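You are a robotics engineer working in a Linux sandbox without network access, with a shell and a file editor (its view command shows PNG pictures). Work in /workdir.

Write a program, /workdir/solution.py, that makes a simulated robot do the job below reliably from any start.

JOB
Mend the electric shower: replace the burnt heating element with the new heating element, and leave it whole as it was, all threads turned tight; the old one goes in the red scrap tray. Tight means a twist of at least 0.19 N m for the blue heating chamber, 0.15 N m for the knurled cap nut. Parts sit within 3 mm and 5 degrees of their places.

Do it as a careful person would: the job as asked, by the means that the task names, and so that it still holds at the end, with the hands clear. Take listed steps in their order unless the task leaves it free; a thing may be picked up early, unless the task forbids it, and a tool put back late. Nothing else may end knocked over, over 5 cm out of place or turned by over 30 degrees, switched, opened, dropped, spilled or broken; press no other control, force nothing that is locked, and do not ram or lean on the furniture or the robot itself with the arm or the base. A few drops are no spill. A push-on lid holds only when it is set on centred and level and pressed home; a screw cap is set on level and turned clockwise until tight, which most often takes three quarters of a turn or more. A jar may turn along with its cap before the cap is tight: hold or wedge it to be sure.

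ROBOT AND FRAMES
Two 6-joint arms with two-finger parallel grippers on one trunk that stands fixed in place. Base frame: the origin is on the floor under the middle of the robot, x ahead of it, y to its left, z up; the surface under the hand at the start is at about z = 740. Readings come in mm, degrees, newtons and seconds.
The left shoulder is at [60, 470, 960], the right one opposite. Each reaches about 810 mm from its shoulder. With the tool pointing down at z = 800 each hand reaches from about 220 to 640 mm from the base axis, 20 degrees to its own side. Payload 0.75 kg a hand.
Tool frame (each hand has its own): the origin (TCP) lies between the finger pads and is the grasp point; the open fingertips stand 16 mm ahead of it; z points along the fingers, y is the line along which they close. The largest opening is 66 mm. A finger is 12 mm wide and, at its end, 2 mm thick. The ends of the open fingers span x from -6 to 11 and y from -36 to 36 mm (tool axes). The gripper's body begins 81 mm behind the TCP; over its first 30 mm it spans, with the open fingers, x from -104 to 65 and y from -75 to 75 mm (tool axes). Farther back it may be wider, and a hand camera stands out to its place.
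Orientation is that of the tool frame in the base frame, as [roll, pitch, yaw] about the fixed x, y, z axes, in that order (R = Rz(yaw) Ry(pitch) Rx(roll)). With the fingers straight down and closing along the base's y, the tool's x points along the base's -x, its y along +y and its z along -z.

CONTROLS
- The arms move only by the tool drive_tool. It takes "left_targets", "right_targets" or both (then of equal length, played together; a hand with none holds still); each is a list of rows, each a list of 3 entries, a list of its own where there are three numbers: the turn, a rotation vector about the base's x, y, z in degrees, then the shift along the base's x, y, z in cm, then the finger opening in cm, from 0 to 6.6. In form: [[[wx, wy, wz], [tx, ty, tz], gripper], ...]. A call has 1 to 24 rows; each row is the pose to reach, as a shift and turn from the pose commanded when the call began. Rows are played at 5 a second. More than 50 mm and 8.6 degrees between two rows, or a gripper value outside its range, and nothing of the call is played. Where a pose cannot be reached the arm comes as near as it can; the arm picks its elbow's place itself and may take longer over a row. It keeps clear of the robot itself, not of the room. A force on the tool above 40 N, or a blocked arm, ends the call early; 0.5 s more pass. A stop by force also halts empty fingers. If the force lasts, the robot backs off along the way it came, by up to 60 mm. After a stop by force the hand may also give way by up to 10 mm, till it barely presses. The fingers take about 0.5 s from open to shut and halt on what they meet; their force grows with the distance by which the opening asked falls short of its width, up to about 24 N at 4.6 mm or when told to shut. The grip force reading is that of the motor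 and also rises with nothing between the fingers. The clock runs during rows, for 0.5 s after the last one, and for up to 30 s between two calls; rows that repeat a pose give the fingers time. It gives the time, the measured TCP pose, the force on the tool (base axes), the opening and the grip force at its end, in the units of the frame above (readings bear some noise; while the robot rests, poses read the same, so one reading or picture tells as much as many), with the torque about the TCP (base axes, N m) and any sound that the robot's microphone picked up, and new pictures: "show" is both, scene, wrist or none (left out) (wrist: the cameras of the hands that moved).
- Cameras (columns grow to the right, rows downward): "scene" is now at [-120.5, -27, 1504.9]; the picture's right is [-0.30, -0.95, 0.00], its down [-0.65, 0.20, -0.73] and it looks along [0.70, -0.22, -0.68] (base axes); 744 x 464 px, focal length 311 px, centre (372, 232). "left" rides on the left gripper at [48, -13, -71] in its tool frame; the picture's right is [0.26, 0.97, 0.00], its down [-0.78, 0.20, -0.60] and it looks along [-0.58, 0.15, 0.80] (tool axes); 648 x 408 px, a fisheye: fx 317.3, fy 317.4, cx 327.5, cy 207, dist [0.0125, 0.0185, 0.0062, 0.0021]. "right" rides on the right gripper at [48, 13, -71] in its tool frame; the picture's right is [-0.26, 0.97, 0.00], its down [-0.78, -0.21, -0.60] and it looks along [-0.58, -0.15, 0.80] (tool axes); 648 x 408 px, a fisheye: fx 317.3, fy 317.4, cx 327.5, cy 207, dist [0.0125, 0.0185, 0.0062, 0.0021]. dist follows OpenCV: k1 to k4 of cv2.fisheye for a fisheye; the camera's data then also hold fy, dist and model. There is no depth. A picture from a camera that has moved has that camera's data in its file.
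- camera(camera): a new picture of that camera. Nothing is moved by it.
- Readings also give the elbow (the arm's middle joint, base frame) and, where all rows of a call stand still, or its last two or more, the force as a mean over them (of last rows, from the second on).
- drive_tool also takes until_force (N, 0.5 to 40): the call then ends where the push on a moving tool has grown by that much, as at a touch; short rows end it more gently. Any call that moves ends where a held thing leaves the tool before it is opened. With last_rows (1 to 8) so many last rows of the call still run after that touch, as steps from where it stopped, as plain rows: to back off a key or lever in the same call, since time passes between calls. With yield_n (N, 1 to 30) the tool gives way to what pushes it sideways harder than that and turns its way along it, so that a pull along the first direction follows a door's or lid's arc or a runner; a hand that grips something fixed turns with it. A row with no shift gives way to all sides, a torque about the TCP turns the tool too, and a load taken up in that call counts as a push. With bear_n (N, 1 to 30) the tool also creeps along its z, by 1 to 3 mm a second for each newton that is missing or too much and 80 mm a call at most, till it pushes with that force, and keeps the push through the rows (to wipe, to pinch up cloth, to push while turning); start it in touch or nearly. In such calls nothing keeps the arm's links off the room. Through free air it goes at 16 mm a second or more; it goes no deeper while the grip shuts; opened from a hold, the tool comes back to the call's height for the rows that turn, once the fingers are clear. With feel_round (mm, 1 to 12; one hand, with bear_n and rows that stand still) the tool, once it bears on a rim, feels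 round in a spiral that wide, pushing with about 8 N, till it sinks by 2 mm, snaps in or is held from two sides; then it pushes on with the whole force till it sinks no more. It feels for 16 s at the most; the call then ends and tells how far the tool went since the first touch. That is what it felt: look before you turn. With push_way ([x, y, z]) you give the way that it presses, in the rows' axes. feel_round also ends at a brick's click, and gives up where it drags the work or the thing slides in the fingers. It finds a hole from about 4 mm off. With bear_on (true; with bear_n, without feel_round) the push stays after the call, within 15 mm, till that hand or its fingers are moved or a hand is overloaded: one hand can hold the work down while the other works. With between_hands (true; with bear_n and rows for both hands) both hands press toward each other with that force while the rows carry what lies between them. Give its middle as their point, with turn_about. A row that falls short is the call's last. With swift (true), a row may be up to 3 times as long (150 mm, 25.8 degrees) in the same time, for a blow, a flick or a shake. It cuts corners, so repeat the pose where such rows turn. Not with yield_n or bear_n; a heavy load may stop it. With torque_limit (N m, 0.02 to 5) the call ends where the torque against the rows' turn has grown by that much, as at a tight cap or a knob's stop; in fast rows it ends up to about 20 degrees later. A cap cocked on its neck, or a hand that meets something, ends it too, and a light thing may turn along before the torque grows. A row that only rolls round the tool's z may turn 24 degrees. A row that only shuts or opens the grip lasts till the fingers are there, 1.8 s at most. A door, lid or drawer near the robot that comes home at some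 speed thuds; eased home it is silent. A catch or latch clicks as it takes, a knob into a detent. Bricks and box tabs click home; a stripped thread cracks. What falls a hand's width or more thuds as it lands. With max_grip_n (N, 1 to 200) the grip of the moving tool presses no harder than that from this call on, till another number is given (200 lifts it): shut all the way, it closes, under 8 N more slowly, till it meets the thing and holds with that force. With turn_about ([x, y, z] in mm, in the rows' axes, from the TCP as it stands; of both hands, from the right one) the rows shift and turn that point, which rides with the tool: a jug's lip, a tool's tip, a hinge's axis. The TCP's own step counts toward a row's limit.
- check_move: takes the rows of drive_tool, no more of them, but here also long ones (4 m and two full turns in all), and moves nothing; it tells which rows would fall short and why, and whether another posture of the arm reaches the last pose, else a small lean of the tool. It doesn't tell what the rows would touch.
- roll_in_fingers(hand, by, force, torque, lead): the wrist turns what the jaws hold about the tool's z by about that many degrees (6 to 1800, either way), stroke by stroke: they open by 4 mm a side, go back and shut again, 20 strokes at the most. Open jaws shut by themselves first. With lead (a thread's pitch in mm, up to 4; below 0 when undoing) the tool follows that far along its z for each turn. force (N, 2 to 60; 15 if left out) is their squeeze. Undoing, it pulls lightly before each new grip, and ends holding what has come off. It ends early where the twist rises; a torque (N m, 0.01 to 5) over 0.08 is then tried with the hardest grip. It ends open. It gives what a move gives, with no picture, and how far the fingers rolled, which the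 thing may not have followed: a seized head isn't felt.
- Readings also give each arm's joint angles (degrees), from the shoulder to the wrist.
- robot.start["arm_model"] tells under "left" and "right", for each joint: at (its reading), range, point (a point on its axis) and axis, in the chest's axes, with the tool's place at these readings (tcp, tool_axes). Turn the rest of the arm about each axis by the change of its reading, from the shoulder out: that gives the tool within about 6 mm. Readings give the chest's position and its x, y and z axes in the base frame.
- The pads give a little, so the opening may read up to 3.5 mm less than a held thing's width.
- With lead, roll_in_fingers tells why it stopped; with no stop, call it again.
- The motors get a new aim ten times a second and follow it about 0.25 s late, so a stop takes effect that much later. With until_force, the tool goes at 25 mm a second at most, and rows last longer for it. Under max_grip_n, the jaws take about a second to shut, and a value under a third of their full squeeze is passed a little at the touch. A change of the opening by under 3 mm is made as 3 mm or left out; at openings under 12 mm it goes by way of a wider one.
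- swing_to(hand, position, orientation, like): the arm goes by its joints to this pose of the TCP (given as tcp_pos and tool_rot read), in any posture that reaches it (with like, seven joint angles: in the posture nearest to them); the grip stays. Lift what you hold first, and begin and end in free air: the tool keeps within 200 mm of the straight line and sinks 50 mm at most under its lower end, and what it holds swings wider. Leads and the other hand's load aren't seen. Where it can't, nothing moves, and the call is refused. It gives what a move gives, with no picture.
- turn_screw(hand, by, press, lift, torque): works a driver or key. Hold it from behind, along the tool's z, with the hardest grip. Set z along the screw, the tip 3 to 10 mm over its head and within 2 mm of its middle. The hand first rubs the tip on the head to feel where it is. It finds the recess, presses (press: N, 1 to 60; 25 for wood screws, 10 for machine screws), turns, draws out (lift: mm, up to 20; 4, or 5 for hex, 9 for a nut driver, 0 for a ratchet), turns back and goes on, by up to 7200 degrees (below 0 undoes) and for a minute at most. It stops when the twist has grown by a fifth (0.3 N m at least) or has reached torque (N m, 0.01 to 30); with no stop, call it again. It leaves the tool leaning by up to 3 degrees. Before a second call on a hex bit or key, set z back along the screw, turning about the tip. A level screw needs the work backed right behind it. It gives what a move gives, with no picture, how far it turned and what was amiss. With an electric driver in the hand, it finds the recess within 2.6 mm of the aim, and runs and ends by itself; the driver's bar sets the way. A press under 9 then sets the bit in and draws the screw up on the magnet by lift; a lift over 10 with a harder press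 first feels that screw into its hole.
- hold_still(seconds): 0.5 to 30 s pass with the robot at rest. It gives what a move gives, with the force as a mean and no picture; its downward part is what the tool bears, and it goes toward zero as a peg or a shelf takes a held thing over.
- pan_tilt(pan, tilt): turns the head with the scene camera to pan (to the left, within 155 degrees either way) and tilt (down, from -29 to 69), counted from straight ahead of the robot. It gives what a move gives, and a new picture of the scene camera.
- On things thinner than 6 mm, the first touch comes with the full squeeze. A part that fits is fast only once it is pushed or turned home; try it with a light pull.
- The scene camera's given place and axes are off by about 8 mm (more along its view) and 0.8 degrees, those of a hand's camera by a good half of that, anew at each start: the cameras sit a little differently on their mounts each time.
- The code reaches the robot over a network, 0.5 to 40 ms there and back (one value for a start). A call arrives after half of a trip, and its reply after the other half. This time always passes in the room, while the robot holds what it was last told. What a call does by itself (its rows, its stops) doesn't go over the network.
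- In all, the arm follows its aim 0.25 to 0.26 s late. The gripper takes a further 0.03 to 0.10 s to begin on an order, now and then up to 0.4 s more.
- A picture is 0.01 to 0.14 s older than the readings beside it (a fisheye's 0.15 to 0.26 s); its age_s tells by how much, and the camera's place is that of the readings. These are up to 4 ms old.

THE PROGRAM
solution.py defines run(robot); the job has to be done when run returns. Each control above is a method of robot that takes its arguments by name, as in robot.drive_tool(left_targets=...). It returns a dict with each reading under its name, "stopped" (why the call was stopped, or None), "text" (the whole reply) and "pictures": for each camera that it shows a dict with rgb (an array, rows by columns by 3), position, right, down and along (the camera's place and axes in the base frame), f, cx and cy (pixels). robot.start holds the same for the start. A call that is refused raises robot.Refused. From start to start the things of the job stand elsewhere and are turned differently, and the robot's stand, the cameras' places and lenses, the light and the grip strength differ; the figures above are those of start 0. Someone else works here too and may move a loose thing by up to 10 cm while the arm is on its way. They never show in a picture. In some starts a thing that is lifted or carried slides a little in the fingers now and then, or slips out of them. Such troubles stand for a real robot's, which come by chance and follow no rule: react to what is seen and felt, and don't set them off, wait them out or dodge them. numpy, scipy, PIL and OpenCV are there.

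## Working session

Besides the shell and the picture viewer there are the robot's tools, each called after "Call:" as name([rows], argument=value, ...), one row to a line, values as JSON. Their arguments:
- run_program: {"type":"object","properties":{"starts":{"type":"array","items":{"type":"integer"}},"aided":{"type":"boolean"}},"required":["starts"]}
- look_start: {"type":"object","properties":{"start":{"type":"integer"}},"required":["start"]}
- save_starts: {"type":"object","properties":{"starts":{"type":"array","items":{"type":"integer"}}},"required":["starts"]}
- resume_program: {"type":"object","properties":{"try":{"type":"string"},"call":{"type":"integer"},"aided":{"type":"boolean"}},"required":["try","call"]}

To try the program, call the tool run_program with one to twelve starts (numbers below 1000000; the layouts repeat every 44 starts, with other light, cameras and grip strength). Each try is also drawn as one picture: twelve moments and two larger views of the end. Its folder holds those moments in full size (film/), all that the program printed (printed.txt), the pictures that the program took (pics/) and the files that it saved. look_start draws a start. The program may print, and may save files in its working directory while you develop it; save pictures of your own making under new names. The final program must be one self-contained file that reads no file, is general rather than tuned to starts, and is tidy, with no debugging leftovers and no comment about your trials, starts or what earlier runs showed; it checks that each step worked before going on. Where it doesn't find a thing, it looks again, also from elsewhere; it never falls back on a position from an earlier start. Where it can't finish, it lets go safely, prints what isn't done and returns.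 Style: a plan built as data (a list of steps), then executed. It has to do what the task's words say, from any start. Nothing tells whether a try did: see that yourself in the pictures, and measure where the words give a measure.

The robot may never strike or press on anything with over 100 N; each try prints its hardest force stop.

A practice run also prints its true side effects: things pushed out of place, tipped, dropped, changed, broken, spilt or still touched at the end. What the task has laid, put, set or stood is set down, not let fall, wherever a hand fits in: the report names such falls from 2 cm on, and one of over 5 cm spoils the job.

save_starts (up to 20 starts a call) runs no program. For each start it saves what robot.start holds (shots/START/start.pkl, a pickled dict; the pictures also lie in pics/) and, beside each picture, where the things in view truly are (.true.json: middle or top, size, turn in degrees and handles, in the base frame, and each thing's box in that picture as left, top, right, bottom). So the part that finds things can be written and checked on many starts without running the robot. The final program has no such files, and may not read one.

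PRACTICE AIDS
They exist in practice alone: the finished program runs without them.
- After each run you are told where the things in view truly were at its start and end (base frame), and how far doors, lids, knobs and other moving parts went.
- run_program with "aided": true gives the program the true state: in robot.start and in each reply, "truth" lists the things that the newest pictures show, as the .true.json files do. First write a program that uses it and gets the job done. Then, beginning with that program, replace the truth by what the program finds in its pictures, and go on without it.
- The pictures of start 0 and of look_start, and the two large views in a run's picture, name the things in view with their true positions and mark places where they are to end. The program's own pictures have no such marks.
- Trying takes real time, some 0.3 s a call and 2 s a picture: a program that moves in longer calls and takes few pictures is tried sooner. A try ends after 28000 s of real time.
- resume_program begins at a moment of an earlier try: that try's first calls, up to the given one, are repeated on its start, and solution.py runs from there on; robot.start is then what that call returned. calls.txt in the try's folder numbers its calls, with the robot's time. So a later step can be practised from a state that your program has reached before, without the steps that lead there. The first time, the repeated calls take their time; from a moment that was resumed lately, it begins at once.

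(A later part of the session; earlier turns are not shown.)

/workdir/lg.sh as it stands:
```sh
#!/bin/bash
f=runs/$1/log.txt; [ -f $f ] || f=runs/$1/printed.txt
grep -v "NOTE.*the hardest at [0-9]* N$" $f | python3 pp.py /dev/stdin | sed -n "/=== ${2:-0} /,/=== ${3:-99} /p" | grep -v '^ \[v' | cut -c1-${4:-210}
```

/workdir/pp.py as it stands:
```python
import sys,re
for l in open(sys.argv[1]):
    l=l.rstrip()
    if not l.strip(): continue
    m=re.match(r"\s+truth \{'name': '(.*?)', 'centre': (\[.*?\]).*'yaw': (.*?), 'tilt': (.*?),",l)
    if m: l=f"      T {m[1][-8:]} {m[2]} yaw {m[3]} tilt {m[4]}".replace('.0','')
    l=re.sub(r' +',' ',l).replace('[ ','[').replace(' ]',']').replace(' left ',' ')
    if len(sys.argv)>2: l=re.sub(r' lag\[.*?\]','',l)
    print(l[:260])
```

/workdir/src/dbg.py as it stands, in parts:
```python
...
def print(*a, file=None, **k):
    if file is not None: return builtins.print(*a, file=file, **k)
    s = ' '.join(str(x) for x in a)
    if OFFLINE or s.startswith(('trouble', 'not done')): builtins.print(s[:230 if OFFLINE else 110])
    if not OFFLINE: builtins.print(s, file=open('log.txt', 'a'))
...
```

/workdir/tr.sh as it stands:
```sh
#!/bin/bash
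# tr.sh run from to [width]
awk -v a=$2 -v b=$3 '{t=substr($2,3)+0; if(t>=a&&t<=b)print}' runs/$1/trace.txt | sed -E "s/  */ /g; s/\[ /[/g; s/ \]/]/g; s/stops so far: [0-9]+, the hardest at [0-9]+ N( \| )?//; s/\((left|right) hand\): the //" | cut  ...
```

```bash
cd /workdir && for s in 1 29; do echo "#### $s"; cat runs/019_start$s/printed.txt; done; ./lg.sh 019_start1 3 12 200 | grep -v "pulled\|T knurled" | head -75
```

```text
#### 1
trouble (stand the new element ready): the left arm was stopped in row 3 (left hand): the force on the tool pa
trouble (take off the cap nut): the left arm is held up on its way
trouble (take off the heating chamber): the left arm is held up on its way
trouble (take off the heating chamber): the heating chamber slipped from the fingers
trouble (screw on the heating chamber): the heating chamber is nowhere to be seen
trouble (screw on the heating chamber): the left arm is held up on its way
trouble (screw on the heating chamber): the heating chamber is nowhere to be seen
trouble (screw on the heating chamber): the heating chamber is nowhere to be seen
trouble (screw on the heating chamber): the heating chamber is nowhere to be seen
not done: screw on the heating chamber; set on the spray plate; screw on the cap nut; take the hands clear
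#### 29
trouble (screw on the heating chamber): the heating chamber lies askew in the fingers
trouble (set on the spray plate): the spray plate is not where it was
trouble (set on the spray plate): no hand can get at the spray plate
trouble (set on the spray plate): no hand can get at the spray plate
trouble (set on the spray plate): no hand can get at the spray plate
trouble (set on the spray plate): no hand can get at the spray plate
not done: set on the spray plate; screw on the cap nut; take the hands clear
=== 3 take off the cap nut: call 103 t=166.4 cpu=8
trouble (take off the cap nut): the arm is held up on its way
 T new heating element [361.0, 181.0, 763.0] yaw 124.0 tilt 0
 sight cap nut [0.85] p[299.48 10.84 770.64] z[-0.01 -0.01 1.] yaw0.0
 hold changed by [-0.16 0.28 -0.42 0.66 -0.16 -0.]
 set down [300.61 11.91 758.69] t=281.0 p[302.6 9.95 758.38] tilt[0.02 -1.31] F[-2.1 4.5 9.3] T[0.24 -0.03 0.04] w34.9
done: take off the cap nut
=== 4 take off the spray plate: call 170 t=284.1 cpu=9
 choose spray plate 23.5 ('left', 0, 'p[434.6 35.5 862.] z[0. 0. -1.] yaw134.1', 62)
 sight spray plate p[434.72 35.1 821.08] z[-0. -0. 1.] yaw-0.9
 gripped t=297.6 p[434.35 34.94 861.63] tilt[0.05 -0.42] F[1. -2.2 0.1] T[0.04 0.04 0.01] w41.8
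 T grey spray plate [424.0, 45.0, 840.0] yaw -90.0 tilt 0
 T blue heating chamber [425.0, 45.0, 828.0] yaw -90.0 tilt 0
 sight spray plate p[559.99 263.69 768.66] z[-0.03 -0.02 1.] yaw-80.0
 hold changed by [0.44 0.05 5.18 0.2 1.73 0.18]
 set down [551.89 263.93 785.74] t=314.3 p[552.43 262.92 785.85] tilt[-1.31 -1.85] F[-4.7 1.6 8.] T[0.14 0.17 0.01] w41.8
 T grey spray plate [539.0, 273.0, 758.0] yaw -169.0 tilt 0
done: take off the spray plate
=== 5 take off the heating chamber: call 190 t=317.2 cpu=9
trouble (take off the heating chamber): the arm is held up on its way
 T grey spray plate [541.0, 272.0, 758.0] yaw -169.0 tilt 0
 T blue heating chamber [425.0, 45.0, 831.0] yaw -131.0 tilt 0
 T blue heating chamber [425.0, 45.0, 833.0] yaw -172.0 tilt 0
 T blue heating chamber [425.0, 43.0, 847.0] yaw 147.0 tilt 1
 NOTE 385.8 heard: thud | stopped in row 5 (left hand): the held thing the tool; the commanded pose is now the measured one
trouble (take off the heating chamber): the heating chamber slipped from the fingers
done: take off the heating chamber
=== 6 see how the burnt element sits: call 230 t=389.5 cpu=9
 sight burnt element [0.73, 0.71, 0.73, 0.71] p[434.94 35.4 787.11] z[-0. -0. 1.] yaw90.3
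 sight burnt element [0.73, 0.73, 0.44, 0.77] p[435.06 35.63 787.53] z[-0. -0. 1.] yaw89.4
done: see how the burnt element sits
=== 7 put the burnt element in the scrap tray: call 236 t=None cpu=10
 choose burnt element 26.3 ('left', 0, 'p[436.33 35.5 832.] z[0.5 -0. -0.87] yaw179.8', 37)
 sight burnt element [0.64, 0.63, 0.63] p[435.63 35.62 787.26] z[0. 0. 1.] yaw89.0
 gripped t=410.1 p[436.83 35.49 831.19] tilt[28.77 -0.46] F[0.3 -1.4 0.8] T[-0.06 -0.08 -0.03] w16.6
 T grey spray plate [553.0, 273.0, 758.0] yaw -169.0 tilt 0
 T blue heating chamber [484.0, 250.0, 768.0] yaw -62.0 tilt 90
 T burnt heating element [425.0, 45.0, 811.0] yaw -90.0 tilt 0
 NOTE 411.8 heard: pop
 tray check 0.0 0.9300699300699301
 sight burnt element [0.65] p[381.54 -136.09 772.3] z[-0. -0.02 1.] yaw10.7
 hold changed by [-0.09 0.29 0.16 -0.54 0.91 -0.66]
 set down [381.09 -138.44 788.02] t=423.9 p[382.39 -141.1 787.07] tilt[4.52 -29.67] F[3.2 -4. 2.] T[0.08 0.06 0.01] w16.6
 T burnt heating element [376.0, -130.0, 767.0] yaw -170.0 tilt 2
 sight burnt element [0.65, 0.65, 0.48, 0.54] p[383.35 -142.03 742.73] z[0. 0.01 1.] yaw9.9
tray 0.35 [358. -158.] 55.0
done: put the burnt element in the scrap tray
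=== 8 plug in the new element: call 261 t=None cpu=11
 choose new element 5.3 ('left', 0, 'p[375.23 172.91 783.] z[0. 0. -1.] yaw-150.0', 37)
 sight new element [0.74, 0.72, 0.73] p[372.19 172.09 741.36] z[-0. -0. 1.] yaw123.3
 gripped t=446.3 p[373.46 173.55 783.19] tilt[-0.09 0.19] F[-0.5 0. 0.3] T[0.01 0.02 0.] w16.6
 T new heating element [360.0, 181.0, 763.0] yaw 124.0 tilt 0
 sight new element [0.64] p[433.49 35.86 826.38] z[0.01 -0.01 1.] yaw89.3
 hold changed by [-0.5 -0.09 0.15 -0.06 0.68 0.41]
 over [436.01 35.59 829.97] t=457.0 p[436.14 35.6 843.33] tilt[1.03 -0.12] F[0.4 -0.1 0.9] T[0.07 0.08 0.03] w16.6
 T new heating element [425.0, 45.0, 823.0] yaw 91.0 tilt 1
 T burnt heating element [376.0, -132.0, 767.0] yaw -170.0 tilt 0
 on 830.0 t=460.6 p[435.96 35.2 831.9] tilt[0.8 -0.02] F[-1.5 1.8 9.5] T[0.13 0.14 0.01] w16.6
 T new heating element [425.0, 44.0, 812.0] yaw 91.0 tilt 1
 NOTE 462.0 heard: snap
 pressed t=463.4 p[436.05 36.11 830.27] tilt[0.86 0.15] F[-0.2 -0.3 23.9] T[0. 0.1 -0.03] w16.6
 T new heating element [425.0, 45.0, 811.0] yaw 91.0 tilt 0
 sight new element [0.68] p[434.67 35.09 788.38] z[-0. -0. 1.] yaw89.9
 seated? [0.07 -0.41 0.38 0.03 -0.09 0.11]
done: plug in the new element
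=== 9 screw on the heating chamber: call 291 t=None cpu=12
tray 0.81 [374. -166.] 55.0
patches [(array([476., 230.]), 1.57, array([-0.88, -0.44, -0.09], dtype=float32)), (array([478., 230.]), 1.58, array([-0.88, -0.44, -0.09], dtype=float32)), (array([478., 232.]), 1.58, array([-0.88, -
 sight heating chamber [0.26] p[479.08 245.47 741.46] z[-0.01 -0. 1.] yaw-0.0
 sight heating chamber [0.27] p[478.83 245.14 740.43] z[-0. -0. 1.] yaw-0.0
 sight heating chamber [0.3] p[478.36 245.76 742.52] z[-0.01 -0. 1.] yaw0.0
 sight heating chamber [0.1] p[550.25 171.28 741.26] z[-0. 0. 1.] yaw0.0
 sight heating chamber [0.37] p[198.45 228.21 738.91] z[0. 0. 1.] yaw4.5
 sight heating chamber [0.21] p[508.65 81.06 740.17] z[0. 0. 1.] yaw-0.0
 sight heating chamber [0.38] p[231.09 198.56 739.18] z[-0. -0. 1.] yaw0.0
```

```bash
cd /workdir && ./tr.sh 019_start1 165 184 200 | head -8; echo; ./tr.sh 019_start1 262 281 200;echo; ./tr.sh 019_start1 317 330 200; echo; ./tr.sh 019_start1 378 390 220; ./lg.sh 019_start1 2 3 170
```

```text
#102 t=165.1 l n2 p[366.86 168.08 786.3] z[0.58 0.34 -0.74] j[62.7 35.7 105.4 -56.5 59.8 -51.9] lag[0.02 1.14 0.31 0.02 0.06 -0.11] F[-0.8 1.2 -0.1] T[-0.07 0.01 -0.02] w37.4 
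#103 t=166.4 l n4 p[365.44 168.89 820.28] z[0.58 0.34 -0.75] j[62.7 30.7 105.9 -53.8 62.4 -56.1] lag[-0. 2.3 -0.68 0.38 0.22 -0.2] F[1.3 -1.9 -2.3] T[-0.06 0. -0.09] w37.4 
#104 t=171.2 l n21 p[437.36 37.97 910.41] z[0.01 -0.01 -1.] j[48.9 50.5 38.3 -3. 94.2 -160.5] lag[-0.14 0.81 1.67 -0.32 -1.02 -0.31] F[3.1 -3.5 0.5] T[0.06 0.04 -0.01] w37.4 
#105 t=172.1 l n2 p[434.74 33.94 918.82] z[0.01 -0.01 -1.] j[49.4 51.2 35.5 -3. 96.3 -160.2] lag[0.03 -0.23 -0.44 -0.33 0.66 -0.43] F[-2. 2.9 -0.5] T[0.02 -0.02 -0.03] w37.4 
#106 t=172.8 l n1 p[434.94 33.63 918.45] z[0.01 -0.01 -1.] j[49.4 51.1 35.6 -3. 96.1 -159.8] lag[0.02 1.11 0.48 0.05 -0.16 0.39] F[1.1 -1.3 -0.5] T[0.01 0. -0.02] w37.4 
#107 t=173.8 l n2 p[434.95 33.63 918.35] z[0.01 -0.01 -1.] j[49.4 51. 35.8 -3. 95.9 -159.8] lag[0.02 1.05 0.54 0.04 -0.1 -0.02] F[2.8 -3.9 1.1] T[0.06 0.08 0.01] w49.7 
#108 t=175.1 l n4 p[432.92 35.73 950.17] z[0.01 -0.01 -1.] j[49.4 51.3 29.3 -2.9 102.1 -159.7] lag[0.01 1.95 0.44 0.11 0.03 0.11] F[3. -4.1 0.5] T[0.03 0.05 -0.02] w49.7 
#109 t=176.2 l n3 p[434.6 35.14 927.79] z[0.02 -0.02 -1.] j[49.2 49.8 36.4 -2.6 96. -160.] lag[0.12 0.06 -0.22 0.06 0.79 0.19] F[0.1 0.8 0.2] T[0.07 0.05 0.] w49.7 

#158 t=263.1 l n4 p[435.31 34.84 894.69] z[-0.01 0. -1.] j[49.1 52.6 37.4 -2.5 94.2 160.1] lag[-0.04 1.85 0.84 0.23 -0.4 0.1] F[1.2 -1.9 -1.8] T[-0.03 -0.07 -0.04] w34.9 
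#159 t=264.0 l n2 p[435.39 34.6 897.99] z[-0.01 0. -1.] j[49.1 52.8 36.4 -2.5 95. 160.1] lag[-0.03 2.06 0.23 0.23 0.18 0.12] F[0.4 0. -2.5] T[-0.06 -0.06 0.03] w34.9 
#160 t=269.6 l n24 p[367.04 13.39 908.8] z[-0. 0.01 -1.] j[56.2 44.3 50.4 -3.1 90. -0.1] lag[0.05 2.57 -0.69 -0.24 0.93 0.42] F[3.7 -5.2 -0.6] T[0.08 0. 0.02] w34.9 
#161 t=274.9 l n24 p[299.84 11.42 837.5] z[0. 0. -1.] j[62.5 39.7 72.9 -3. 71.2 -146.5] lag[0.03 0.15 0.15 -0.02 0.07 0.5] F[1.4 -0.3 0.6] T[0.05 0.02 0.01] w34.9 
#162 t=276.1 l n3 p[300.09 10.38 789.52] z[0. 0. -1.] j[62.5 44.3 74.2 -3. 65.4 -146.6] lag[0.04 0.42 -0.38 0.01 0.44 0.43] F[0.2 -0.7 0.6] T[0.05 0.03 0.02] w34.9 
#163 t=276.8 l n1 p[299.98 10.52 789.33] z[0. 0. -1.] j[62.5 44.3 74.2 -3. 65.3 -146.6] lag[0.05 0.29 0.01 0.01 0.26 0.18] F[0.4 -0.7 0.6] T[0.08 0.01 0.01] w34.9 
#165 t=277.9 l n3 p[299.82 11.63 770.18] z[-0. -0.01 -1.] j[62.2 45.8 75.6 -2.2 62. -147.2] lag[0.24 0.25 0.15 -0.08 0.02 0.32] F[0.7 0.4 0.7] T[0.06 0.01 -0.01] w34.9 
#166 t=279.6 l n6 p[301.83 10.36 758.4] z[0. -0.02 -1.] j[62.1 47.1 75.4 -2.3 60.3 -147.8] lag[0.13 0.04 0.74 0.13 -0.06 -0.31] F[-2.8 2.5 2.9] T[-0.05 -0.02 0.05] w34.9 
#167 t=281.0 l n4 p[302.6 9.95 758.38] z[0. -0.02 -1.] j[62. 47.1 75.4 -2.1 60.1 -147.3] lag[0.01 -0.47 0.76 0. 0.22 -0.18] F[-2.1 4.5 9.3] T[0.24 -0.03 0.04] w34.9 

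#190 t=317.2 l n4 p[553.18 263.23 819.88] z[-0.02 -0.03 -1.] j[21.9 45.2 66.2 -0.5 73.1 -104.4] lag[-0.01 2.44 0.04 0.43 0.14 -0.34] F[1.5 -0.2 -1.9] T[-0.04 -0.03 0.04] w61.9 
#191 t=322.6 l n24 p[440.33 115.39 1079.01] z[0.02 -0.04 -1.] j[42.7 40.9 23.2 -1.9 117.5 -147.7] lag[-0.6 3.26 -5.65 0.59 3.01 -0.22] F[-4.1 2.6 -2.5] T[-0.02 -0.05 -0.01] w61.9 
#192 t=325.7 l n13 p[433.53 39.7 863.87] z[-0.01 0. -1.] j[48.9 51.7 45.1 -2.3 87.7 -160.4] lag[-0.5 -0.24 1.4 0.76 -0. -0.21] F[-3. 3.1 -0.9] T[0.02 0.11 -0.01] w61.9 
#193 t=326.8 l n2 p[437.26 34.35 854.64] z[-0.01 0.01 -1.] j[49.1 54.7 40.9 -2.8 89.1 -160.4] lag[-0.25 2.83 -2. 0.24 0.91 -0.61] F[-2.6 3.4 -0.1] T[-0.04 -0.05 0.01] w61.9 
#194 t=327.5 l n1 p[437.6 33.91 855.96] z[-0.01 0.01 -1.] j[49.1 54.9 40.4 -2.8 89.4 -160.4] lag[0.03 1.26 -0.15 0.03 0.39 -0.02] F[-0.4 0.7 0.6] T[0.05 0.03 -0.01] w61.9 
#195 t=328.4 l n2 p[438.27 33.23 857.39] z[-0.01 0.01 -1.] j[49.1 55. 40. -2.8 89.6 -160.4] lag[0.02 1.26 -0.16 0.02 0.29 -0.02] F[-3.2 3.5 0.1] T[-0.05 -0.04 0.01] w65.9 
#196 t=329.7 l n4 p[439.21 31.98 884.52] z[-0.01 0.01 -1.] j[49.1 55.4 33.9 -2.8 95.2 -160.5] lag[0.02 2.86 -0.41 0.07 0.16 -0.12] F[0.7 -0.1 -2.3] T[-0.08 -0.04 -0.01] w65.9 

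#224 t=379.1 l n24 p[448.42 133.26 971.73] z[-0.01 0.01 -1.] j[41.1 33.4 57.8 -3.2 93.4 14.8] lag[0.38 3.01 -2.26 -0.08 2.2 0.46] F[4.2 -3.7 0.1] T[-0.04 0.04 0.02] w54.4 
#225 t=384.4 l n24 p[412.25 255.83 963.79] z[0.02 -0. -1.] j[31.5 11.2 94.3 -3.2 77.4 -151.3] lag[0.53 1.54 -0.63 -0.02 0.52 0.59] F[3.2 -1.5 -0.6] T[-0.03 0.02 -0.01] w54.4 
#226 t=385.8 l n8 p[409.75 261.65 892.86] z[0.01 -0. -1.] j[30.9 15.3 102.9 -3.1 65. -158.6] lag[0. 0. 0. 0. 0. 0.] F[0.2 -0.3 1.] T[0. 0.04 -0.01] w0.0 heard: thud | stopped in row 5 held thing left the tool; the comman
#227 t=386.5 l n1 p[410.32 261.4 893.54] z[0.01 -0. -1.] j[30.9 15.3 102.8 -3. 65. -158.7] lag[-0.02 1.1 0.26 0.11 0.03 -0.11] F[0. -0.2 -1.8] T[-0.06 -0.06 0.01] w0.0 
#228 t=387.2 l n1 p[410.53 261.14 894.47] z[0.02 -0. -1.] j[30.9 15.1 102.8 -3.1 65. -158.7] lag[0.07 1.03 0.31 -0.03 0.06 0.] F[0.4 -0.6 -1.3] T[0. -0.02 -0.01] w0.0 
#229 t=388.1 l n2 p[410.8 261.05 895.13] z[0.02 -0.01 -1.] j[30.9 15.1 102.7 -3.1 64.9 -158.7] lag[0.01 1.07 0.31 0.05 0.05 -0.03] F[1.7 -0.5 -1.1] T[0.01 0.03 0.] w11.9 
#230 t=389.5 l n4 p[412.76 259.91 933.31] z[0.04 -0.02 -1.] j[30.9 11.7 99.8 -3.1 69.9 -158.9] lag[0.01 0.97 0.54 0.04 -0.4 -0.23] F[-0.5 -0.2 -1.5] T[-0.03 -0.04 0.01] w11.9 
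=== 2 stand the new element ready: call 28 t=None cpu=3
tray 0.87 [374. -166.] 55.0
patches [(array([284., 8.]), 0.83, array([0.06, 0.13, 0.15], dtype=float32)), (array([566., 152.]), 1.01, array([0.16, 0.27, 0.31], dtype=float32)), (array([604., 164.]),
 sight new element [0.74, 0.42, 0.4, 0.34] p[281.87 -7.7 749.84] z[-0.14 0.99 0.02] yaw-171.9
 choose new element 34.2 ('left', 25, 'p[278.42 16.55 757.65] z[-0. -0. -1.] yaw98.1', 36.0)
 sight new element [0.73, 0.73, 0.73] p[281.61 -7.83 749.21] z[-0.14 0.99 0.02] yaw-172.1
 gripped t=55.3 p[278.49 15.66 755.31] tilt[0.03 -0.17] F[1. -0.9 -0.1] T[0.02 -0.03 -0.02] w16.6
 T grey spray plate [425.0, 45.0, 840.0] yaw -90.0 tilt 0
 T new heating element [270.0, 22.0, 749.0] yaw -172.0 tilt 89
 T knurled cap nut [425.0, 45.0, 868.0] yaw -90.0 tilt 0
 T red scrap tray [354.0, -153.0, 752.0] yaw -36.0 tilt 0
 sight new element [0.19] p[454.83 200.47 782.31] z[-0.95 -0.33 0.01] yaw-71.0
 sight new element [0.17, 0.27, 0.18, 0.28] p[448.53 198.95 775.79] z[-0.95 -0.29 -0.1] yaw-73.0
 NOTE 67.5 stopped in row 3 (left hand): the force on the tool passed its limit at 40 N (the readings are from after the stop); the commanded pose is now the measured one
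trouble (stand the new element ready): the arm was stopped in row 3 (left hand): the force on the tool passed its limit at 40 N (the readings are from after the stop); th
 sight new element [0.24] p[403.88 191.28 779.74] z[1. 0.01 0.03] yaw90.3
 sight new element [0.65, 0.59, 0.61, 0.22] p[419.08 193.09 757.32] z[0.49 0.01 0.87] yaw90.5
 hold changed by [-3.21 -1.79 5.87 -0.14 59.7 -0.55]
 NOTE 81.3 stopped in row 4 (left hand): the held thing the tool; the commanded pose is now the measured one
 set down [426.7 192. 756.] t=81.3 p[424.31 192.02 758.27] tilt[-0.41 0.36] F[0.1 -1. 1.6] T[0.01 0.04 -0.03] w0.0 stopped in row 4 (left hand): the held thing the tool;
 T new heating element [460.0, 184.0, 749.0] yaw 56.0 tilt 89
 while setting down: the new element slipped from the fingers
tray 0.87 [374. -166.] 55.0
patches [(array([472., 176.]), 0.35, array([0.2 , 0.28, 0.3], dtype=float32)), (array([566., 152.]), 0.94, array([0.17, 0.27, 0.31], dtype=float32)), (array([604., 164.])
 sight new element [0.64, 0.33, 0.4, 0.34] p[453.49 186.86 748.54] z[0.83 -0.56 0.02] yaw55.9
 choose new element 54.2 ('left', 25, 'p[474.22 175.71 760.47] z[0.1 -0.31 -0.94] yaw-30.9', 36.0)
 sight new element [0.65, 0.6, 0.59] p[453.6 187.5 749.56] z[0.81 -0.58 0.02] yaw54.6
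 gripped t=122.4 p[476.04 176.71 757.91] tilt[5.62 -18.33] F[0.6 0. -0.9] T[0.05 -0.11 0.02] w16.6
 T new heating element [461.0, 186.0, 749.0] yaw 57.0 tilt 89
 sight new element [0.78] p[388.65 209.08 778.69] z[-0.68 -0.73 0.05] yaw-43.0
 hold changed by [-1.47 1.08 -1.18 0.29 1.89 -0.62]
 set down [371.61 187.8 759.01] t=137.0 p[371.76 187.34 758.36] tilt[-17.99 -1.48] F[-2.3 1.9 5.5] T[0.11 0.04 0.] w16.6
 T new heating element [360.0, 199.0, 749.0] yaw -43.0 tilt 89
 choose new element 11.6 ('left', 0, 'p[356.9 175.8 756.97] z[0.49 0.51 -0.71] yaw-134.1', 38.0)
 sight new element [0.62, 0.5, 0.44] p[387.02 207.32 748.18] z[-0.7 -0.72 0.02] yaw-44.3
 gripped t=150.5 p[355.74 174.4 757.27] tilt[28.39 28.98] F[0.3 0.8 -1.4] T[-0.02 0.02 -0.04] w16.6
 T new heating element [360.0, 199.0, 750.0] yaw -43.0 tilt 89
 sight new element [0.78] p[371.05 175.71 770.78] z[-0.03 0. 1.] yaw121.2
 hold changed by [-0.11 0.21 -0.17 0.26 1.65 -1.62]
 set down [365.28 170.35 785.55] t=163.4 p[366.78 168.26 786.11] tilt[33.51 19.13] F[-4.6 3.1 10.6] T[-0.01 0.09 -0.02] w16.6
 T new heating element [362.0, 181.0, 763.0] yaw 124.0 tilt 2
done: stand the new element ready
=== 3 take off the cap nut: call 103 t=166.4 cpu=8
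```

```bash
cd /workdir && ./lg.sh 019_start29 9 12 200 | grep -v "pulled\|T knurled\|tighten" | head -50; ./lg.sh 019_start29 4 5 200 | head -12
```

```text
=== 9 screw on the heating chamber: call 245 t=None cpu=9
 choose heating chamber 2.9 ('left', 0, 'p[623.89 390.91 788.] z[0. 0. -1.] yaw-170.0', 66.0)
 sight heating chamber [0.75] p[625.2 390.7 741.07] z[0. 0. 1.] yaw100.0
 gripped t=414.9 p[625.34 390.77 788.34] tilt[-0.03 -0.07] F[-1.1 -0.2 -0.7] T[-0.02 -0.07 -0.02] w54.2
 T blue heating chamber [620.0, 395.0, 780.0] yaw -72.0 tilt 0
 sight heating chamber [0.65] p[530.95 190.51 845.99] z[-0.01 0.01 1.] yaw-140.5
 hold changed by [0.25 -0.4 1.06 -0.05 0.98 -0.]
 over [528.64 191.31 836.33] t=435.2 p[529.5 190.91 848.11] tilt[0.27 -0.17] F[6.9 -3.8 0.1] T[0.2 -0.35 -0.06] w53.6
 T blue heating chamber [525.0, 195.0, 834.0] yaw 50.0 tilt 0
 on 842.3 t=436.5 p[529.72 190.89 847.98] tilt[0.36 -0.23] F[1.4 -0.4 10.6] T[-0.1 -0.09 -0.07] w53.6
 NOTE 453.3 the tool went since the first touch: [0.1, -0.2, -1.1]
 felt t=453.3 p[529.47 190.8 846.77] tilt[-0.25 0.84] F[12.5 -3.8 7.4] T[0.11 0.16 -0.16] w53.2
 T blue heating chamber [525.0, 195.0, 834.0] yaw 51.0 tilt 0
 sight heating chamber [0.67] p[524.86 191.45 801.34] z[-0.05 0.07 1.] yaw-139.3
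 hold changed by [-0.28 0.11 0.58 0.74 5.42 -0.13]
trouble (screw on the heating chamber): the heating chamber lies askew in the fingers
 sight heating chamber [0.64] p[623.92 388.96 769.19] z[-0.01 0.01 1.] yaw-0.1
 hold changed by [-0.72 0.05 0.52 -0.42 -0.64 0.04]
 set down [624.24 390.94 789.32] t=470.7 p[624.32 390.55 794.25] tilt[0.64 -5.81] F[-3.1 0.3 13.7] T[0.22 0.59 0.04] w53.2
 T blue heating chamber [618.0, 393.0, 780.0] yaw -165.0 tilt 1
 choose heating chamber 2.2 ('left', 0, 'p[624.08 389.61 788.] z[0. 0. -1.] yaw180.0', 66.0)
 sight heating chamber [0.79] p[624.58 388.03 740.59] z[-0.01 0. 1.] yaw-0.1
 gripped t=486.6 p[623.8 388.27 788.34] tilt[-0.2 -0.08] F[-1.8 0.4 0.2] T[0. -0.05 0.01] w53.2
 T blue heating chamber [619.0, 393.0, 780.0] yaw -164.0 tilt 0
 sight heating chamber [0.64] p[530.86 191.14 845.68] z[-0. -0.01 1.] yaw129.7
 hold changed by [-0.96 0.18 0.52 0.63 0.9 0.02]
 over [529.87 189.85 836.27] t=501.6 p[529.43 189.67 848.25] tilt[0.03 -0.05] F[-0.2 -0.4 -0.3] T[0.05 0.08 0.01] w53.2
 T blue heating chamber [524.0, 195.0, 840.0] yaw -35.0 tilt 0
 on 842.3 t=504.3 p[530.16 190.23 842.36] tilt[0.13 -0.06] F[-4.3 3.1 10.2] T[-0.01 0.37 -0.05] w53.2
 T blue heating chamber [525.0, 195.0, 834.0] yaw -35.0 tilt 0
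 stroke to -159.3 t=508.6 p[530.44 190.68 839.58] tilt[0.06 -0.08] F[-5.5 3.2 9.] T[0.13 0.21 0.01] w53.2
 T blue heating chamber [525.0, 195.0, 831.0] yaw 6.0 tilt 0
 stroke to -159.3 t=521.2 p[530.12 190.82 836.36] tilt[0.07 0.04] F[2. -1.7 -0.2] T[0.17 0.12 0.06] w54.4
 T blue heating chamber [525.0, 195.0, 829.0] yaw 47.0 tilt 0
 stroke to 87.3 t=530.2 p[528.98 190.26 835.84] tilt[-0.14 -0.04] F[0.1 0.8 1.] T[-0.14 -0.27 -0.28] w54.2 stopped in row 7 (left hand): the torque grew by the amount
 T blue heating chamber [525.0, 195.0, 828.0] yaw -27.0 tilt 0
 T blue heating chamber [525.0, 195.0, 828.0] yaw -29.0 tilt 0
 turned 713.8085087187791
 sight heating chamber [0.82] p[529.83 190.05 788.49] z[-0. -0. 1.] yaw-0.0
 seated? [0.35 -0.7 0.49 0.02 -0.21 -0.]
done: screw on the heating chamber
=== 10 set on the spray plate: call 320 t=None cpu=10
 choose spray plate 11.6 ('left', 0, 'p[497.21 425.66 781.] z[0. 0. -1.] yaw165.0', 62)
trouble (set on the spray plate): the spray plate is not where it was
tray 0.82 [550. 12.] 14.999999999999998
patches [(array([434., 450.]), 0.49, array([0.37, 0.5 , 0.56], dtype=float32)), (array([738., 330.]), 1.49, array([0.15, 0.25, 0.28], dtype=float32)), (array([878., 370.]), 1.58, array([0.29, 0.39, 0.
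 sight spray plate p[424.03 439.93 740.51] z[-0. -0. 1.] yaw-1.2
 choose spray plate inf None
trouble (set on the spray plate): no hand can get at the spray plate
tray 0.82 [550. 12.] 14.999999999999998
=== 4 take off the spray plate: call 133 t=226.1 cpu=6
 choose spray plate 13.6 ('left', 0, 'p[529.49 190.75 862.] z[0. 0. -1.] yaw149.8', 62)
 sight spray plate p[529.81 190.69 820.88] z[-0. 0. 1.] yaw-0.2
 gripped t=240.5 p[529.4 190.71 861.1] tilt[0.3 -0.17] F[0.4 -0.2 0.2] T[-0.01 -0.04 0.01] w43.0
 T blue heating chamber [525.0, 195.0, 828.0] yaw -90.0 tilt 0
 T knurled cap nut [442.0, 340.0, 750.0] yaw 51.0 tilt 0
 sight spray plate p[499.15 426.86 769.9] z[-0. 0. 1.] yaw-2.6
 hold changed by [-0.2 -0.04 1.37 -0.01 -0.01 2.67]
 set down [497.54 426.31 781.58] t=251.3 p[496.75 425.97 781.66] tilt[0.35 -0.2] F[-1.2 0.9 8.6] T[-0.23 0.34 -0.03] w42.8
 T grey spray plate [491.0, 429.0, 758.0] yaw -90.0 tilt 0
done: take off the spray plate
=== 5 take off the heating chamber: call 152 t=254.3 cpu=6
```

```bash
cd /workdir && for r in runs/018_start* runs/019_start*; do f=$r/log.txt; [ -f $f ] || f=$r/printed.txt; echo "## $r lifts=$(grep -c 'gripped' $f) last=$(grep '^===' $f | tail -1 | cut -c1-30)"; python3 - $f <<'E'
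import sys,re,numpy as np
step=''
for l in open(sys.argv[1]):
    if l.startswith('==='): step=l.split(':')[0][4:]
    if 'hold changed' in l:
        v=np.array([float(x) for x in re.findall(r'-?\d+\.?\d*',l)])
        if np.abs(v[:3]).max()>2.6 or np.abs(v[3:5]).max()>4: print('   ',step,'slide',v)
    if 'NOTE' in l and 'held thing' in l: print('   ',step,l.strip()[:60])
    if l.startswith('trouble') and 'not where' in l: print('   ',l.strip()[:100])
E
done
```

```text
## runs/018_start0 lifts=3 last==== 5 take off the heating cha
    2 stand the new element ready slide [-4.59  1.73 -1.84 -0.12  2.01 -1.19]
    3 take off the cap nut NOTE 172.6 stopped in row 3 (left hand): the held thing left
    4 take off the spray plate NOTE 191.4 stopped in row 6 (left hand): the held thing left
## runs/018_start13 lifts=0 last==== 2 stand the new element re
## runs/018_start17 lifts=5 last==== 5 take off the heating cha
    trouble (stand the new element ready): the new element is not where it was
    trouble (stand the new element ready): the new element is not where it was
    4 take off the spray plate NOTE 469.3 stops so far: 2, the hardest at 40 N | stopped in
## runs/018_start2 lifts=7 last==== 12 take the hands clear: c
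## runs/018_start4 lifts=0 last==== 2 stand the new element re
## runs/018_start6 lifts=5 last==== 5 take off the heating cha
    3 take off the cap nut NOTE 239.9 stops so far: 3, the hardest at 50 N | stopped in
    4 take off the spray plate NOTE 270.9 stops so far: 3, the hardest at 50 N | stopped in
## runs/019_start0 lifts=1 last==== 2 stand the new element re
    2 stand the new element ready slide [-6.1  -2.75  6.01  1.22 59.82  0.81]
## runs/019_start1 lifts=6 last==== 9 screw on the heating cha
    2 stand the new element ready slide [-3.21 -1.79  5.87 -0.14 59.7  -0.55]
    2 stand the new element ready NOTE 81.3 stopped in row 4 (left hand): the held thing left 
    4 take off the spray plate slide [0.44 0.05 5.18 0.2  1.73 0.18]
    5 take off the heating chamber NOTE 385.8 heard: thud | stopped in row 5 (left hand): the h
## runs/019_start13 lifts=2 last==== 8 plug in the new element:
## runs/019_start17 lifts=4 last==== 5 take off the heating cha
    4 take off the spray plate NOTE 332.3 stopped in row 5 (left hand): the held thing left
## runs/019_start19 lifts=9 last==== 12 take the hands clear: c
    10 set on the spray plate slide [-3.84 -0.41 -0.68 -0.53 -0.07  0.91]
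## runs/019_start29 lifts=7 last==== 10 set on the spray plate:
    9 screw on the heating chamber slide [-0.28  0.11  0.58  0.74  5.42 -0.13]
    trouble (set on the spray plate): the spray plate is not where it was
## runs/019_start3 lifts=11 last==== 12 take the hands clear: c
    trouble (put the burnt element in the scrap tray): the tray is not where it was
    trouble (put the burnt element in the scrap tray): the tray is not where it was
## runs/019_start4 lifts=8 last==== 12 take the hands clear: c
## runs/019_start5 lifts=2 last==== 4 take off the spray plate
    2 stand the new element ready slide [-4.04 -0.5  -1.41 -0.08 -0.55  1.45]
    3 take off the cap nut NOTE 181.4 stopped in row 4 (left hand): the held thing left
## runs/019_start6 lifts=5 last==== 8 plug in the new element:
    3 take off the cap nut NOTE 327.4 stopped in row 3 (left hand): the held thing left
## runs/019_start7 lifts=11 last==== 12 take the hands clear: c
    trouble (put the burnt element in the scrap tray): the tray is not where it was
    trouble (put the burnt element in the scrap tray): the tray is not where it was
    trouble (put the burnt element in the scrap tray): the tray is not where it was
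## runs/019_start9 lifts=0 last==== 2 stand the new element re
```

```bash
cd /workdir && ./lg.sh 019_start3 7 8 200 | head -30; ./lg.sh 019_start7 7 8 200 | head -30; ./lg.sh 019_start9 2 3 200 | head -30; ./lg.sh 019_start19 8 9 200 | head -30
```

```text
=== 7 put the burnt element in the scrap tray: call 191 t=None cpu=7
 choose burnt element 22.6 ('left', 0, 'p[459.64 74.23 832.] z[0.5 -0.02 -0.87] yaw177.8', 37)
 sight burnt element [0.7, 0.69, 0.7] p[458.82 74.17 787.37] z[-0.01 0. 1.] yaw87.5
 gripped t=337.5 p[461.48 73.98 830.88] tilt[28.89 -1.2] F[-0.1 -0.7 0.3] T[0.07 0.04 0.01] w16.4
 T blue heating chamber [508.0, 320.0, 780.0] yaw -177.0 tilt 0
 NOTE 339.2 heard: pop
 tray check 0.03496503496503497 0.8041958041958042
 sight burnt element [0.67] p[447.78 -86.61 772.57] z[0.01 0.02 1.] yaw8.1
 hold changed by [0.05 0.15 -0.72 0.05 -0.92 -0.27]
trouble (put the burnt element in the scrap tray): the arm cannot reach [448. -89. 785.]
 sight burnt element [0.69] p[318.53 101.49 768.96] z[-0. 0.01 1.] yaw104.8
 hold changed by [0.29 0.4 0.01 -1.91 -0.22 -4.77]
 set down [321.5 102.03 783.05] t=358.1 p[322.57 102.95 782.86] tilt[27.95 3.08] F[-2.9 3.1 5.] T[0.14 0.06 0.06] w16.4
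 T burnt heating element [335.0, 119.0, 763.0] yaw -77.0 tilt 1
 choose burnt element 24.4 ('left', 0, 'p[320.63 103.66 784.] z[0.45 0.21 -0.87] yaw-155.0', 37)
 sight burnt element [0.62, 0.6, 0.63] p[318.85 102.97 739.32] z[-0. 0. 1.] yaw100.7
 gripped t=374.2 p[318.91 104.84 779.94] tilt[25.4 12.63] F[0.6 0.6 -0.6] T[-0.03 0. -0.05] w16.3
 T burnt heating element [335.0, 120.0, 764.0] yaw -76.0 tilt 1
 tray check 0.1258741258741259 0.7552447552447552
trouble (put the burnt element in the scrap tray): the tray is not where it was
 sight burnt element [0.67] p[316.65 102.49 773.07] z[-0.02 -0.01 1.] yaw81.1
 hold changed by [-0.54 0.17 -0.37 -1.17 -0.97 -0.68]
 set down [318.62 101.92 780.02] t=388.8 p[320.31 100.85 779.54] tilt[27.55 1.51] F[-1.3 1.7 7.2] T[0.22 0.02 0.11] w16.3
 T burnt heating element [336.0, 116.0, 763.0] yaw -98.0 tilt 1
tray 0.9 [470. -90.] 165.0
 choose burnt element 28.6 ('left', 0, 'p[321.1 101.92 784.] z[0.41 0.29 -0.87] yaw-145.0', 37)
 sight burnt element [0.73, 0.72, 0.71] p[319.18 100.93 739.1] z[-0. -0. 1.] yaw79.4
 gripped t=409.0 p[320.18 101.99 782.87] tilt[23.56 16.19] F[0.9 -0.9 0.6] T[0.09 0.03 0.] w16.5
 T burnt heating element [335.0, 117.0, 763.0] yaw -98.0 tilt 0
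 tray check 0.13986013986013987 0.7342657342657343
=== 7 put the burnt element in the scrap tray: call 201 t=None cpu=7
 choose burnt element 22.0 ('left', 0, 'p[429.05 92.95 832.] z[0.48 0.13 -0.87] yaw-165.0', 37)
 sight burnt element [0.64, 0.65, 0.66] p[427.96 92.53 787.31] z[-0. 0. 1.] yaw89.1
 gripped t=353.4 p[428.83 92.98 829.55] tilt[27.89 7.26] F[2.4 -3. -0.3] T[0.24 -0.01 0.12] w16.3
 T burnt heating element [425.0, 95.0, 811.0] yaw -90.0 tilt 0
 NOTE 355.2 heard: pop
 tray check 0.20279720279720279 0.6433566433566433
trouble (put the burnt element in the scrap tray): the tray is not where it was
 sight burnt element [0.76] p[474.57 -60.64 766.89] z[0.02 -0.03 1.] yaw0.6
 hold changed by [-0.54 0.19 0.15 -0.11 1.25 -0.69]
 set down [479.95 -60.51 782.09] t=368.6 p[479.66 -61.49 781.92] tilt[8.14 -29.02] F[-0.4 0.3 5.] T[0.12 0.08 0.] w16.3
 T burnt heating element [478.0, -57.0, 763.0] yaw -180.0 tilt 2
tray 0.92 [324. -164.] 14.999999999999998
 choose burnt element 29.1 ('left', 0, 'p[481.21 -61.85 784.] z[0.43 -0.25 -0.87] yaw150.0', 37)
 sight burnt element [0.7, 0.55, 0.69] p[480.26 -60.67 739.22] z[-0.01 0. 1.] yaw0.2
 gripped t=394.6 p[480.92 -59.12 781.77] tilt[24.59 -13.67] F[-1.4 2.5 0.5] T[-0.02 -0.04 -0.03] w16.6
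 T burnt heating element [480.0, -57.0, 764.0] yaw -179.0 tilt 1
 tray check 0.15384615384615385 0.6783216783216783
trouble (put the burnt element in the scrap tray): the tray is not where it was
 sight burnt element [0.74] p[392.9 -44.09 773.47] z[-0.03 0.03 1.] yaw1.0
 hold changed by [-0.77 0.36 -0.7 0.51 -1.54 -1.18]
 set down [389.45 -42.07 781.56] t=408.9 p[389.98 -45.7 781.17] tilt[23.96 -13.63] F[-1.5 0.6 7.3] T[0.01 -0.03 -0.02] w16.6
 T burnt heating element [388.0, -44.0, 763.0] yaw -180.0 tilt 0
tray 0.93 [324. -164.] 14.999999999999998
 choose burnt element 25.5 ('left', 0, 'p[392.21 -46.08 784.] z[0.48 -0.13 -0.87] yaw165.0', 37)
 sight burnt element [0.75, 0.73, 0.75] p[390.06 -46.56 739.39] z[-0. 0. 1.] yaw-0.6
 gripped t=430.8 p[391.66 -47.35 783.26] tilt[27.59 -7.58] F[-0.1 -1.5 -0.5] T[0.05 -0.01 0.03] w16.6
 T burnt heating element [388.0, -44.0, 763.0] yaw -180.0 tilt 1
 tray check 0.23776223776223776 0.6433566433566433
trouble (put the burnt element in the scrap tray): the tray is not where it was
=== 2 stand the new element ready: call 23 t=None cpu=3
tray 0.75 [382. -208.] 25.000000000000004
patches [(array([578., -52.]), 0.87, array([0.08, 0.15, 0.16], dtype=float32)), (array([636., 154.]), 1.3, array([0.11, 0.2 , 0.23], dtype=float32)), (array([646., 18.]), 1.38, array([0.16, 0.26, 0.29
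 sight new element [0.64, 0.51, 0.54, 0.48] p[555.76 -30.05 747.55] z[0.3 -0.95 0.02] yaw17.3
 choose new element 133.1 ('right', 45, 'p[560.26 -52.73 757.36] z[0.48 0.15 -0.87] yaw-162.7', 66.0)
 sight new element [0.79] p[548.92 -34.33 748.86] z[0.25 -0.97 0.02] yaw14.6
trouble (stand the new element ready): the new element cannot be made out
 choose new element 133.1 ('right', 45, 'p[560.26 -52.73 757.36] z[0.48 0.15 -0.87] yaw-162.7', 66.0)
 sight new element [0.74] p[549.21 -34.21 748.57] z[0.25 -0.97 0.02] yaw14.3
trouble (stand the new element ready): the new element cannot be made out
 choose new element 133.1 ('right', 45, 'p[560.26 -52.73 757.36] z[0.48 0.15 -0.87] yaw-162.7', 66.0)
 sight new element [0.77] p[549.3 -34.36 748.87] z[0.25 -0.97 0.02] yaw14.5
trouble (stand the new element ready): the new element cannot be made out
 choose new element 133.1 ('right', 45, 'p[560.26 -52.73 757.36] z[0.48 0.15 -0.87] yaw-162.7', 66.0)
 sight new element [0.81] p[549.29 -33.85 748.44] z[0.25 -0.97 0.01] yaw14.7
trouble (stand the new element ready): the new element cannot be made out
 choose new element 133.1 ('right', 45, 'p[560.26 -52.73 757.36] z[0.48 0.15 -0.87] yaw-162.7', 66.0)
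 sight new element [0.77] p[548.8 -34.44 749.87] z[0.25 -0.97 0.01] yaw14.5
trouble (stand the new element ready): the new element cannot be made out
not done: stand the new element ready; take off the cap nut; take off the spray plate; take off the heating chamber; see how the burnt element sits; put the burnt element in the scrap tray; plug in th
=== 8 plug in the new element: call 245 t=None cpu=48
 choose new element 2.2 ('left', 0, 'p[428.75 191.2 783.] z[0. 0. -1.] yaw-170.0', 37)
 sight new element [0.78, 0.74, 0.75] p[426.63 192.98 739.42] z[0. -0.01 1.] yaw97.0
 gripped t=432.1 p[427.62 192.22 781.31] tilt[0.18 -0.14] F[1.3 0.3 0.1] T[0.02 0.01 -0.01] w16.5
 T new heating element [427.0, 188.0, 763.0] yaw 97.0 tilt 0
 T burnt heating element [414.0, -127.0, 767.0] yaw -150.0 tilt 0
 sight new element [0.74] p[423.68 51.24 827.98] z[0.02 0. 1.] yaw90.6
 hold changed by [0.29 -0.16 0.34 0.49 0.84 -0.01]
 over [428.29 50.51 830.24] t=445.1 p[428.37 50.53 840.85] tilt[0.92 0.7] F[-2.3 2.7 -0.5] T[0.02 0.03 -0.01] w16.5
 T new heating element [426.0, 46.0, 821.0] yaw 91.0 tilt 1
 on 830.2 t=446.2 p[429.1 47.96 839.62] tilt[1.19 -0.07] F[-1.5 0. 7.5] T[0.13 0.2 -0.04] w16.5
 T new heating element [426.0, 44.0, 820.0] yaw 91.0 tilt 1
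 NOTE 452.1 the tool went since the first touch: [-3.6, 1.6, -8.1] | stopped in row 3 (left hand): it sank and bears again, or is held from two sides; the commanded pose is now the measured one
 felt t=452.1 p[425.41 49.67 831.38] tilt[2.32 -0.68] F[-0.5 1.4 6.4] T[0.03 0.07 0.02] w16.5 stopped in row 3 (left hand): it sank and bears again, or is
 T new heating element [424.0, 45.0, 812.0] yaw 90.0 tilt 4
 NOTE 454.2 heard: snap
 pressed t=455.8 p[426.62 49.67 829.54] tilt[2.53 -1.03] F[3.5 -4. 26.7] T[-0.08 -0.1 -0.03] w16.5
 T new heating element [425.0, 45.0, 811.0] yaw 90.0 tilt 1
trouble (plug in the new element): row 1 steps farther than a row can; nothing moved
 NOTE 461.1 heard: pop
 sight new element [0.76] p[461.64 192.48 767.23] z[0.01 0.01 1.] yaw-140.4
 hold changed by [0.22 -0.28 -0.3 -0.97 0.32 0.87]
 set down [460.76 192.79 781.94] t=468.8 p[460.06 193.17 780.24] tilt[-0.31 1.87] F[-3.3 2.6 10.5] T[0.06 0.24 -0.03] w16.5
 T new heating element [461.0, 188.0, 763.0] yaw -140.0 tilt 1
 choose new element 5.6 ('left', 0, 'p[460.46 194.19 783.] z[0. 0. -1.] yaw-65.0', 37)
 sight new element [0.82, 0.85, 0.83] p[461.75 193.47 739.02] z[0.01 -0.01 1.] yaw-140.1
 gripped t=484.5 p[461.1 197.43 779.69] tilt[-0.27 0.39] F[0.2 -0.1 0.5] T[0.07 0.05 0.] w16.5
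 T new heating element [463.0, 189.0, 763.0] yaw -139.0 tilt 0
 sight new element [0.72] p[426.12 50.55 828.07] z[0.01 -0. 1.] yaw91.2
 hold changed by [-0.12 -0.07 -0.02 0.02 0.13 -0.54]
```

```bash
cd /workdir && for r in 018_start0 018_start6 019_start6; do echo "## $r"; ./lg.sh $r 3 4 130 | grep "pulled\|trouble\|T knurled" | head -16; done; echo "## 018_17"; ./lg.sh 018_start17 4 5 170 | head; ./lg.sh 018_start17 2 3 150 | grep -v "^ sight\|T grey\|T knurled\|T red\|T blue" | head -30
```

```text
## 018_start0
 pulled 4.9 t=170.1 p[428.06 53.5 884.59] tilt[-0.46 0.43] F[-0.8 -0.7 -14.9] T[-0.05 -0.09 0.05] w35.1
 T knurled cap nut [425.0, 45.0, 869.0] yaw -131.0 tilt 0
trouble (take off the cap nut): the cap nut slipped from the fingers
## 018_start6
 pulled 0.2 t=224.6 p[268.66 264.94 879.24] tilt[0.47 -0.23] F[3.7 -2.5 -2.1] T[-0.05 0.12 -0.02] w34.0 stopped in row 3 (left han
 T knurled cap nut [269.0, 262.0, 869.0] yaw -82.0 tilt 0
 pulled 7.4 t=238.9 p[267.37 267.83 888.16] tilt[0.16 0.42] F[4.6 -3.1 -15.3] T[-0.07 -0.02 0.02] w34.6
 T knurled cap nut [269.0, 262.0, 871.0] yaw -117.0 tilt 0
trouble (take off the cap nut): the cap nut slipped from the fingers
## 019_start6
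 pulled 0.6 t=259.3 p[268.15 265.62 878.92] tilt[0.42 0.23] F[2.1 -2.5 -1.7] T[-0.11 0.19 0.01] w34.0 stopped in row 4 (left hand)
 T knurled cap nut [269.0, 262.0, 869.0] yaw -82.0 tilt 0
 pulled 7.9 t=272.6 p[267.39 267.45 887.68] tilt[0.06 0.21] F[3.9 -2.5 -14.5] T[-0.06 -0.05 -0.03] w34.6
 T knurled cap nut [269.0, 262.0, 871.0] yaw -116.0 tilt 0
 pulled 3.0 t=285.3 p[267.45 267.42 884.39] tilt[-0.27 0.46] F[-1.5 2.8 4.4] T[0.06 0.19 0.01] w35.0 stopped in row 4 (left hand):
 T knurled cap nut [269.0, 262.0, 872.0] yaw -156.0 tilt 0
 pulled 1.0 t=298.7 p[268.18 265.83 883.18] tilt[0. 0.26] F[2.1 -2.3 -0.9] T[0.03 0.06 0.] w34.1 stopped in row 4 (left hand): the
 T knurled cap nut [269.0, 262.0, 873.0] yaw 163.0 tilt 0
 pulled 0.5 t=312.5 p[267.77 266.31 884.51] tilt[0.23 0.05] F[3.3 -2.6 -1.3] T[-0.03 0.07 -0.01] w34.1 stopped in row 4 (left hand
 T knurled cap nut [269.0, 262.0, 875.0] yaw 127.0 tilt 0
 pulled 7.3 t=325.5 p[267.33 267.07 893.31] tilt[0.09 0.32] F[2.9 -3. -15.8] T[-0.09 -0.03 0.] w34.8
 T knurled cap nut [269.0, 262.0, 876.0] yaw 88.0 tilt 0
trouble (take off the cap nut): the arm was stopped in row 3 (left hand): the held thing the tool; the commanded pose is now the m
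 pulled 13.8 t=358.0 p[268.48 265.04 897.8] tilt[0.42 -0.1] F[0.2 0.1 -2.1] T[-0.03 -0.02 0.02] w33.8
 T knurled cap nut [269.0, 261.0, 891.0] yaw 42.0 tilt 1
 T knurled cap nut [445.0, 223.0, 750.0] yaw 102.0 tilt 0
## 018_17
=== 4 take off the spray plate: call 235 t=444.2 cpu=78
 choose spray plate 22.4 ('left', 0, 'p[373.18 -10.63 862.] z[0. 0. -1.] yaw118.9', 62)
trouble (take off the spray plate): the arm is held up on its way
 choose spray plate 22.4 ('left', 0, 'p[373.18 -10.63 862.] z[0. 0. -1.] yaw118.9', 62)
 sight spray plate p[373.22 -10.86 821.21] z[-0. 0. 1.] yaw-1.0
 gripped t=463.9 p[373.41 -10.83 861.64] tilt[-0.02 0.02] F[-0.8 0.4 0.7] T[-0.01 -0.03 0.01] w43.0
 T knurled cap nut [446.0, 144.0, 750.0] yaw 47.0 tilt 0
 NOTE 469.3 stops so far: 2, the hardest at 40 N | stopped in row 4 (left hand): the held thing the tool; the commanded pose is now the measured one
trouble (take off the spray plate): the spray plate slipped from the fingers
done: take off the spray plate
=== 2 stand the new element ready: call 30 t=None cpu=4
tray 0.84 [348. -268.] 85.0
patches [(array([306., -136.]), 0.72, array([0.13, 0.21, 0.24], dtype=float32)), (array([582., -180.]), 1.19, array([0.23, 0.32, 0.36], dtype=float32)
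 choose new element 89.0 ('right', 45, 'p[287.78 -136.06 758.16] z[-0.24 -0.1 -0.97] yaw22.5', 36.0)
 gripped t=87.8 right p[287.07 -130.05 760.73] tilt[-14.59 -5.33] F[1. -0.2 0.] T[0. 0.01 0.] w16.3
 T new heating element [292.0, -126.0, 751.0] yaw -66.0 tilt 93
 set down [300.48 124.02 757.53] t=104.6 right p[303.67 139.65 787.39] tilt[3.45 18.81] F[-0.3 3.1 25.] T[-0.05 0.28 -0.1] w17.2
 T new heating element [300.0, 137.0, 763.0] yaw 165.0 tilt 42
trouble (stand the new element ready): the new element did not come to rest
 NOTE 108.3 stops so far: 1 | stopped in row 16 (right hand): the arm was blocked; the commanded pose is now the measured one
 NOTE 109.0 stops so far: 1
 while setting down: the right arm was stopped in row 16 (right hand): the arm was blocked; the commanded pose is now the measured one
 NOTE 113.2 stops so far: 1
 NOTE 114.1 stops so far: 1
tray 0.84 [360. -270.] 85.0
patches [(array([582., -180.]), 1.2, array([0.23, 0.32, 0.36], dtype=float32)), (array([520., 210.]), 1.21, array([0.19, 0.29, 0.33], dtype=float32)),
 NOTE 118.2 stops so far: 1
 NOTE 119.1 stops so far: 1
 NOTE 119.8 stops so far: 1
 NOTE 125.2 stops so far: 1
 NOTE 126.1 stops so far: 1
 NOTE 129.2 stops so far: 1
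 NOTE 130.0 stops so far: 1
 NOTE 132.7 stops so far: 1
 NOTE 133.4 stops so far: 1
 NOTE 137.6 stops so far: 1
 NOTE 138.5 stops so far: 1
 NOTE 139.2 stops so far: 1
 NOTE 143.3 stops so far: 1
 NOTE 144.0 stops so far: 1
```

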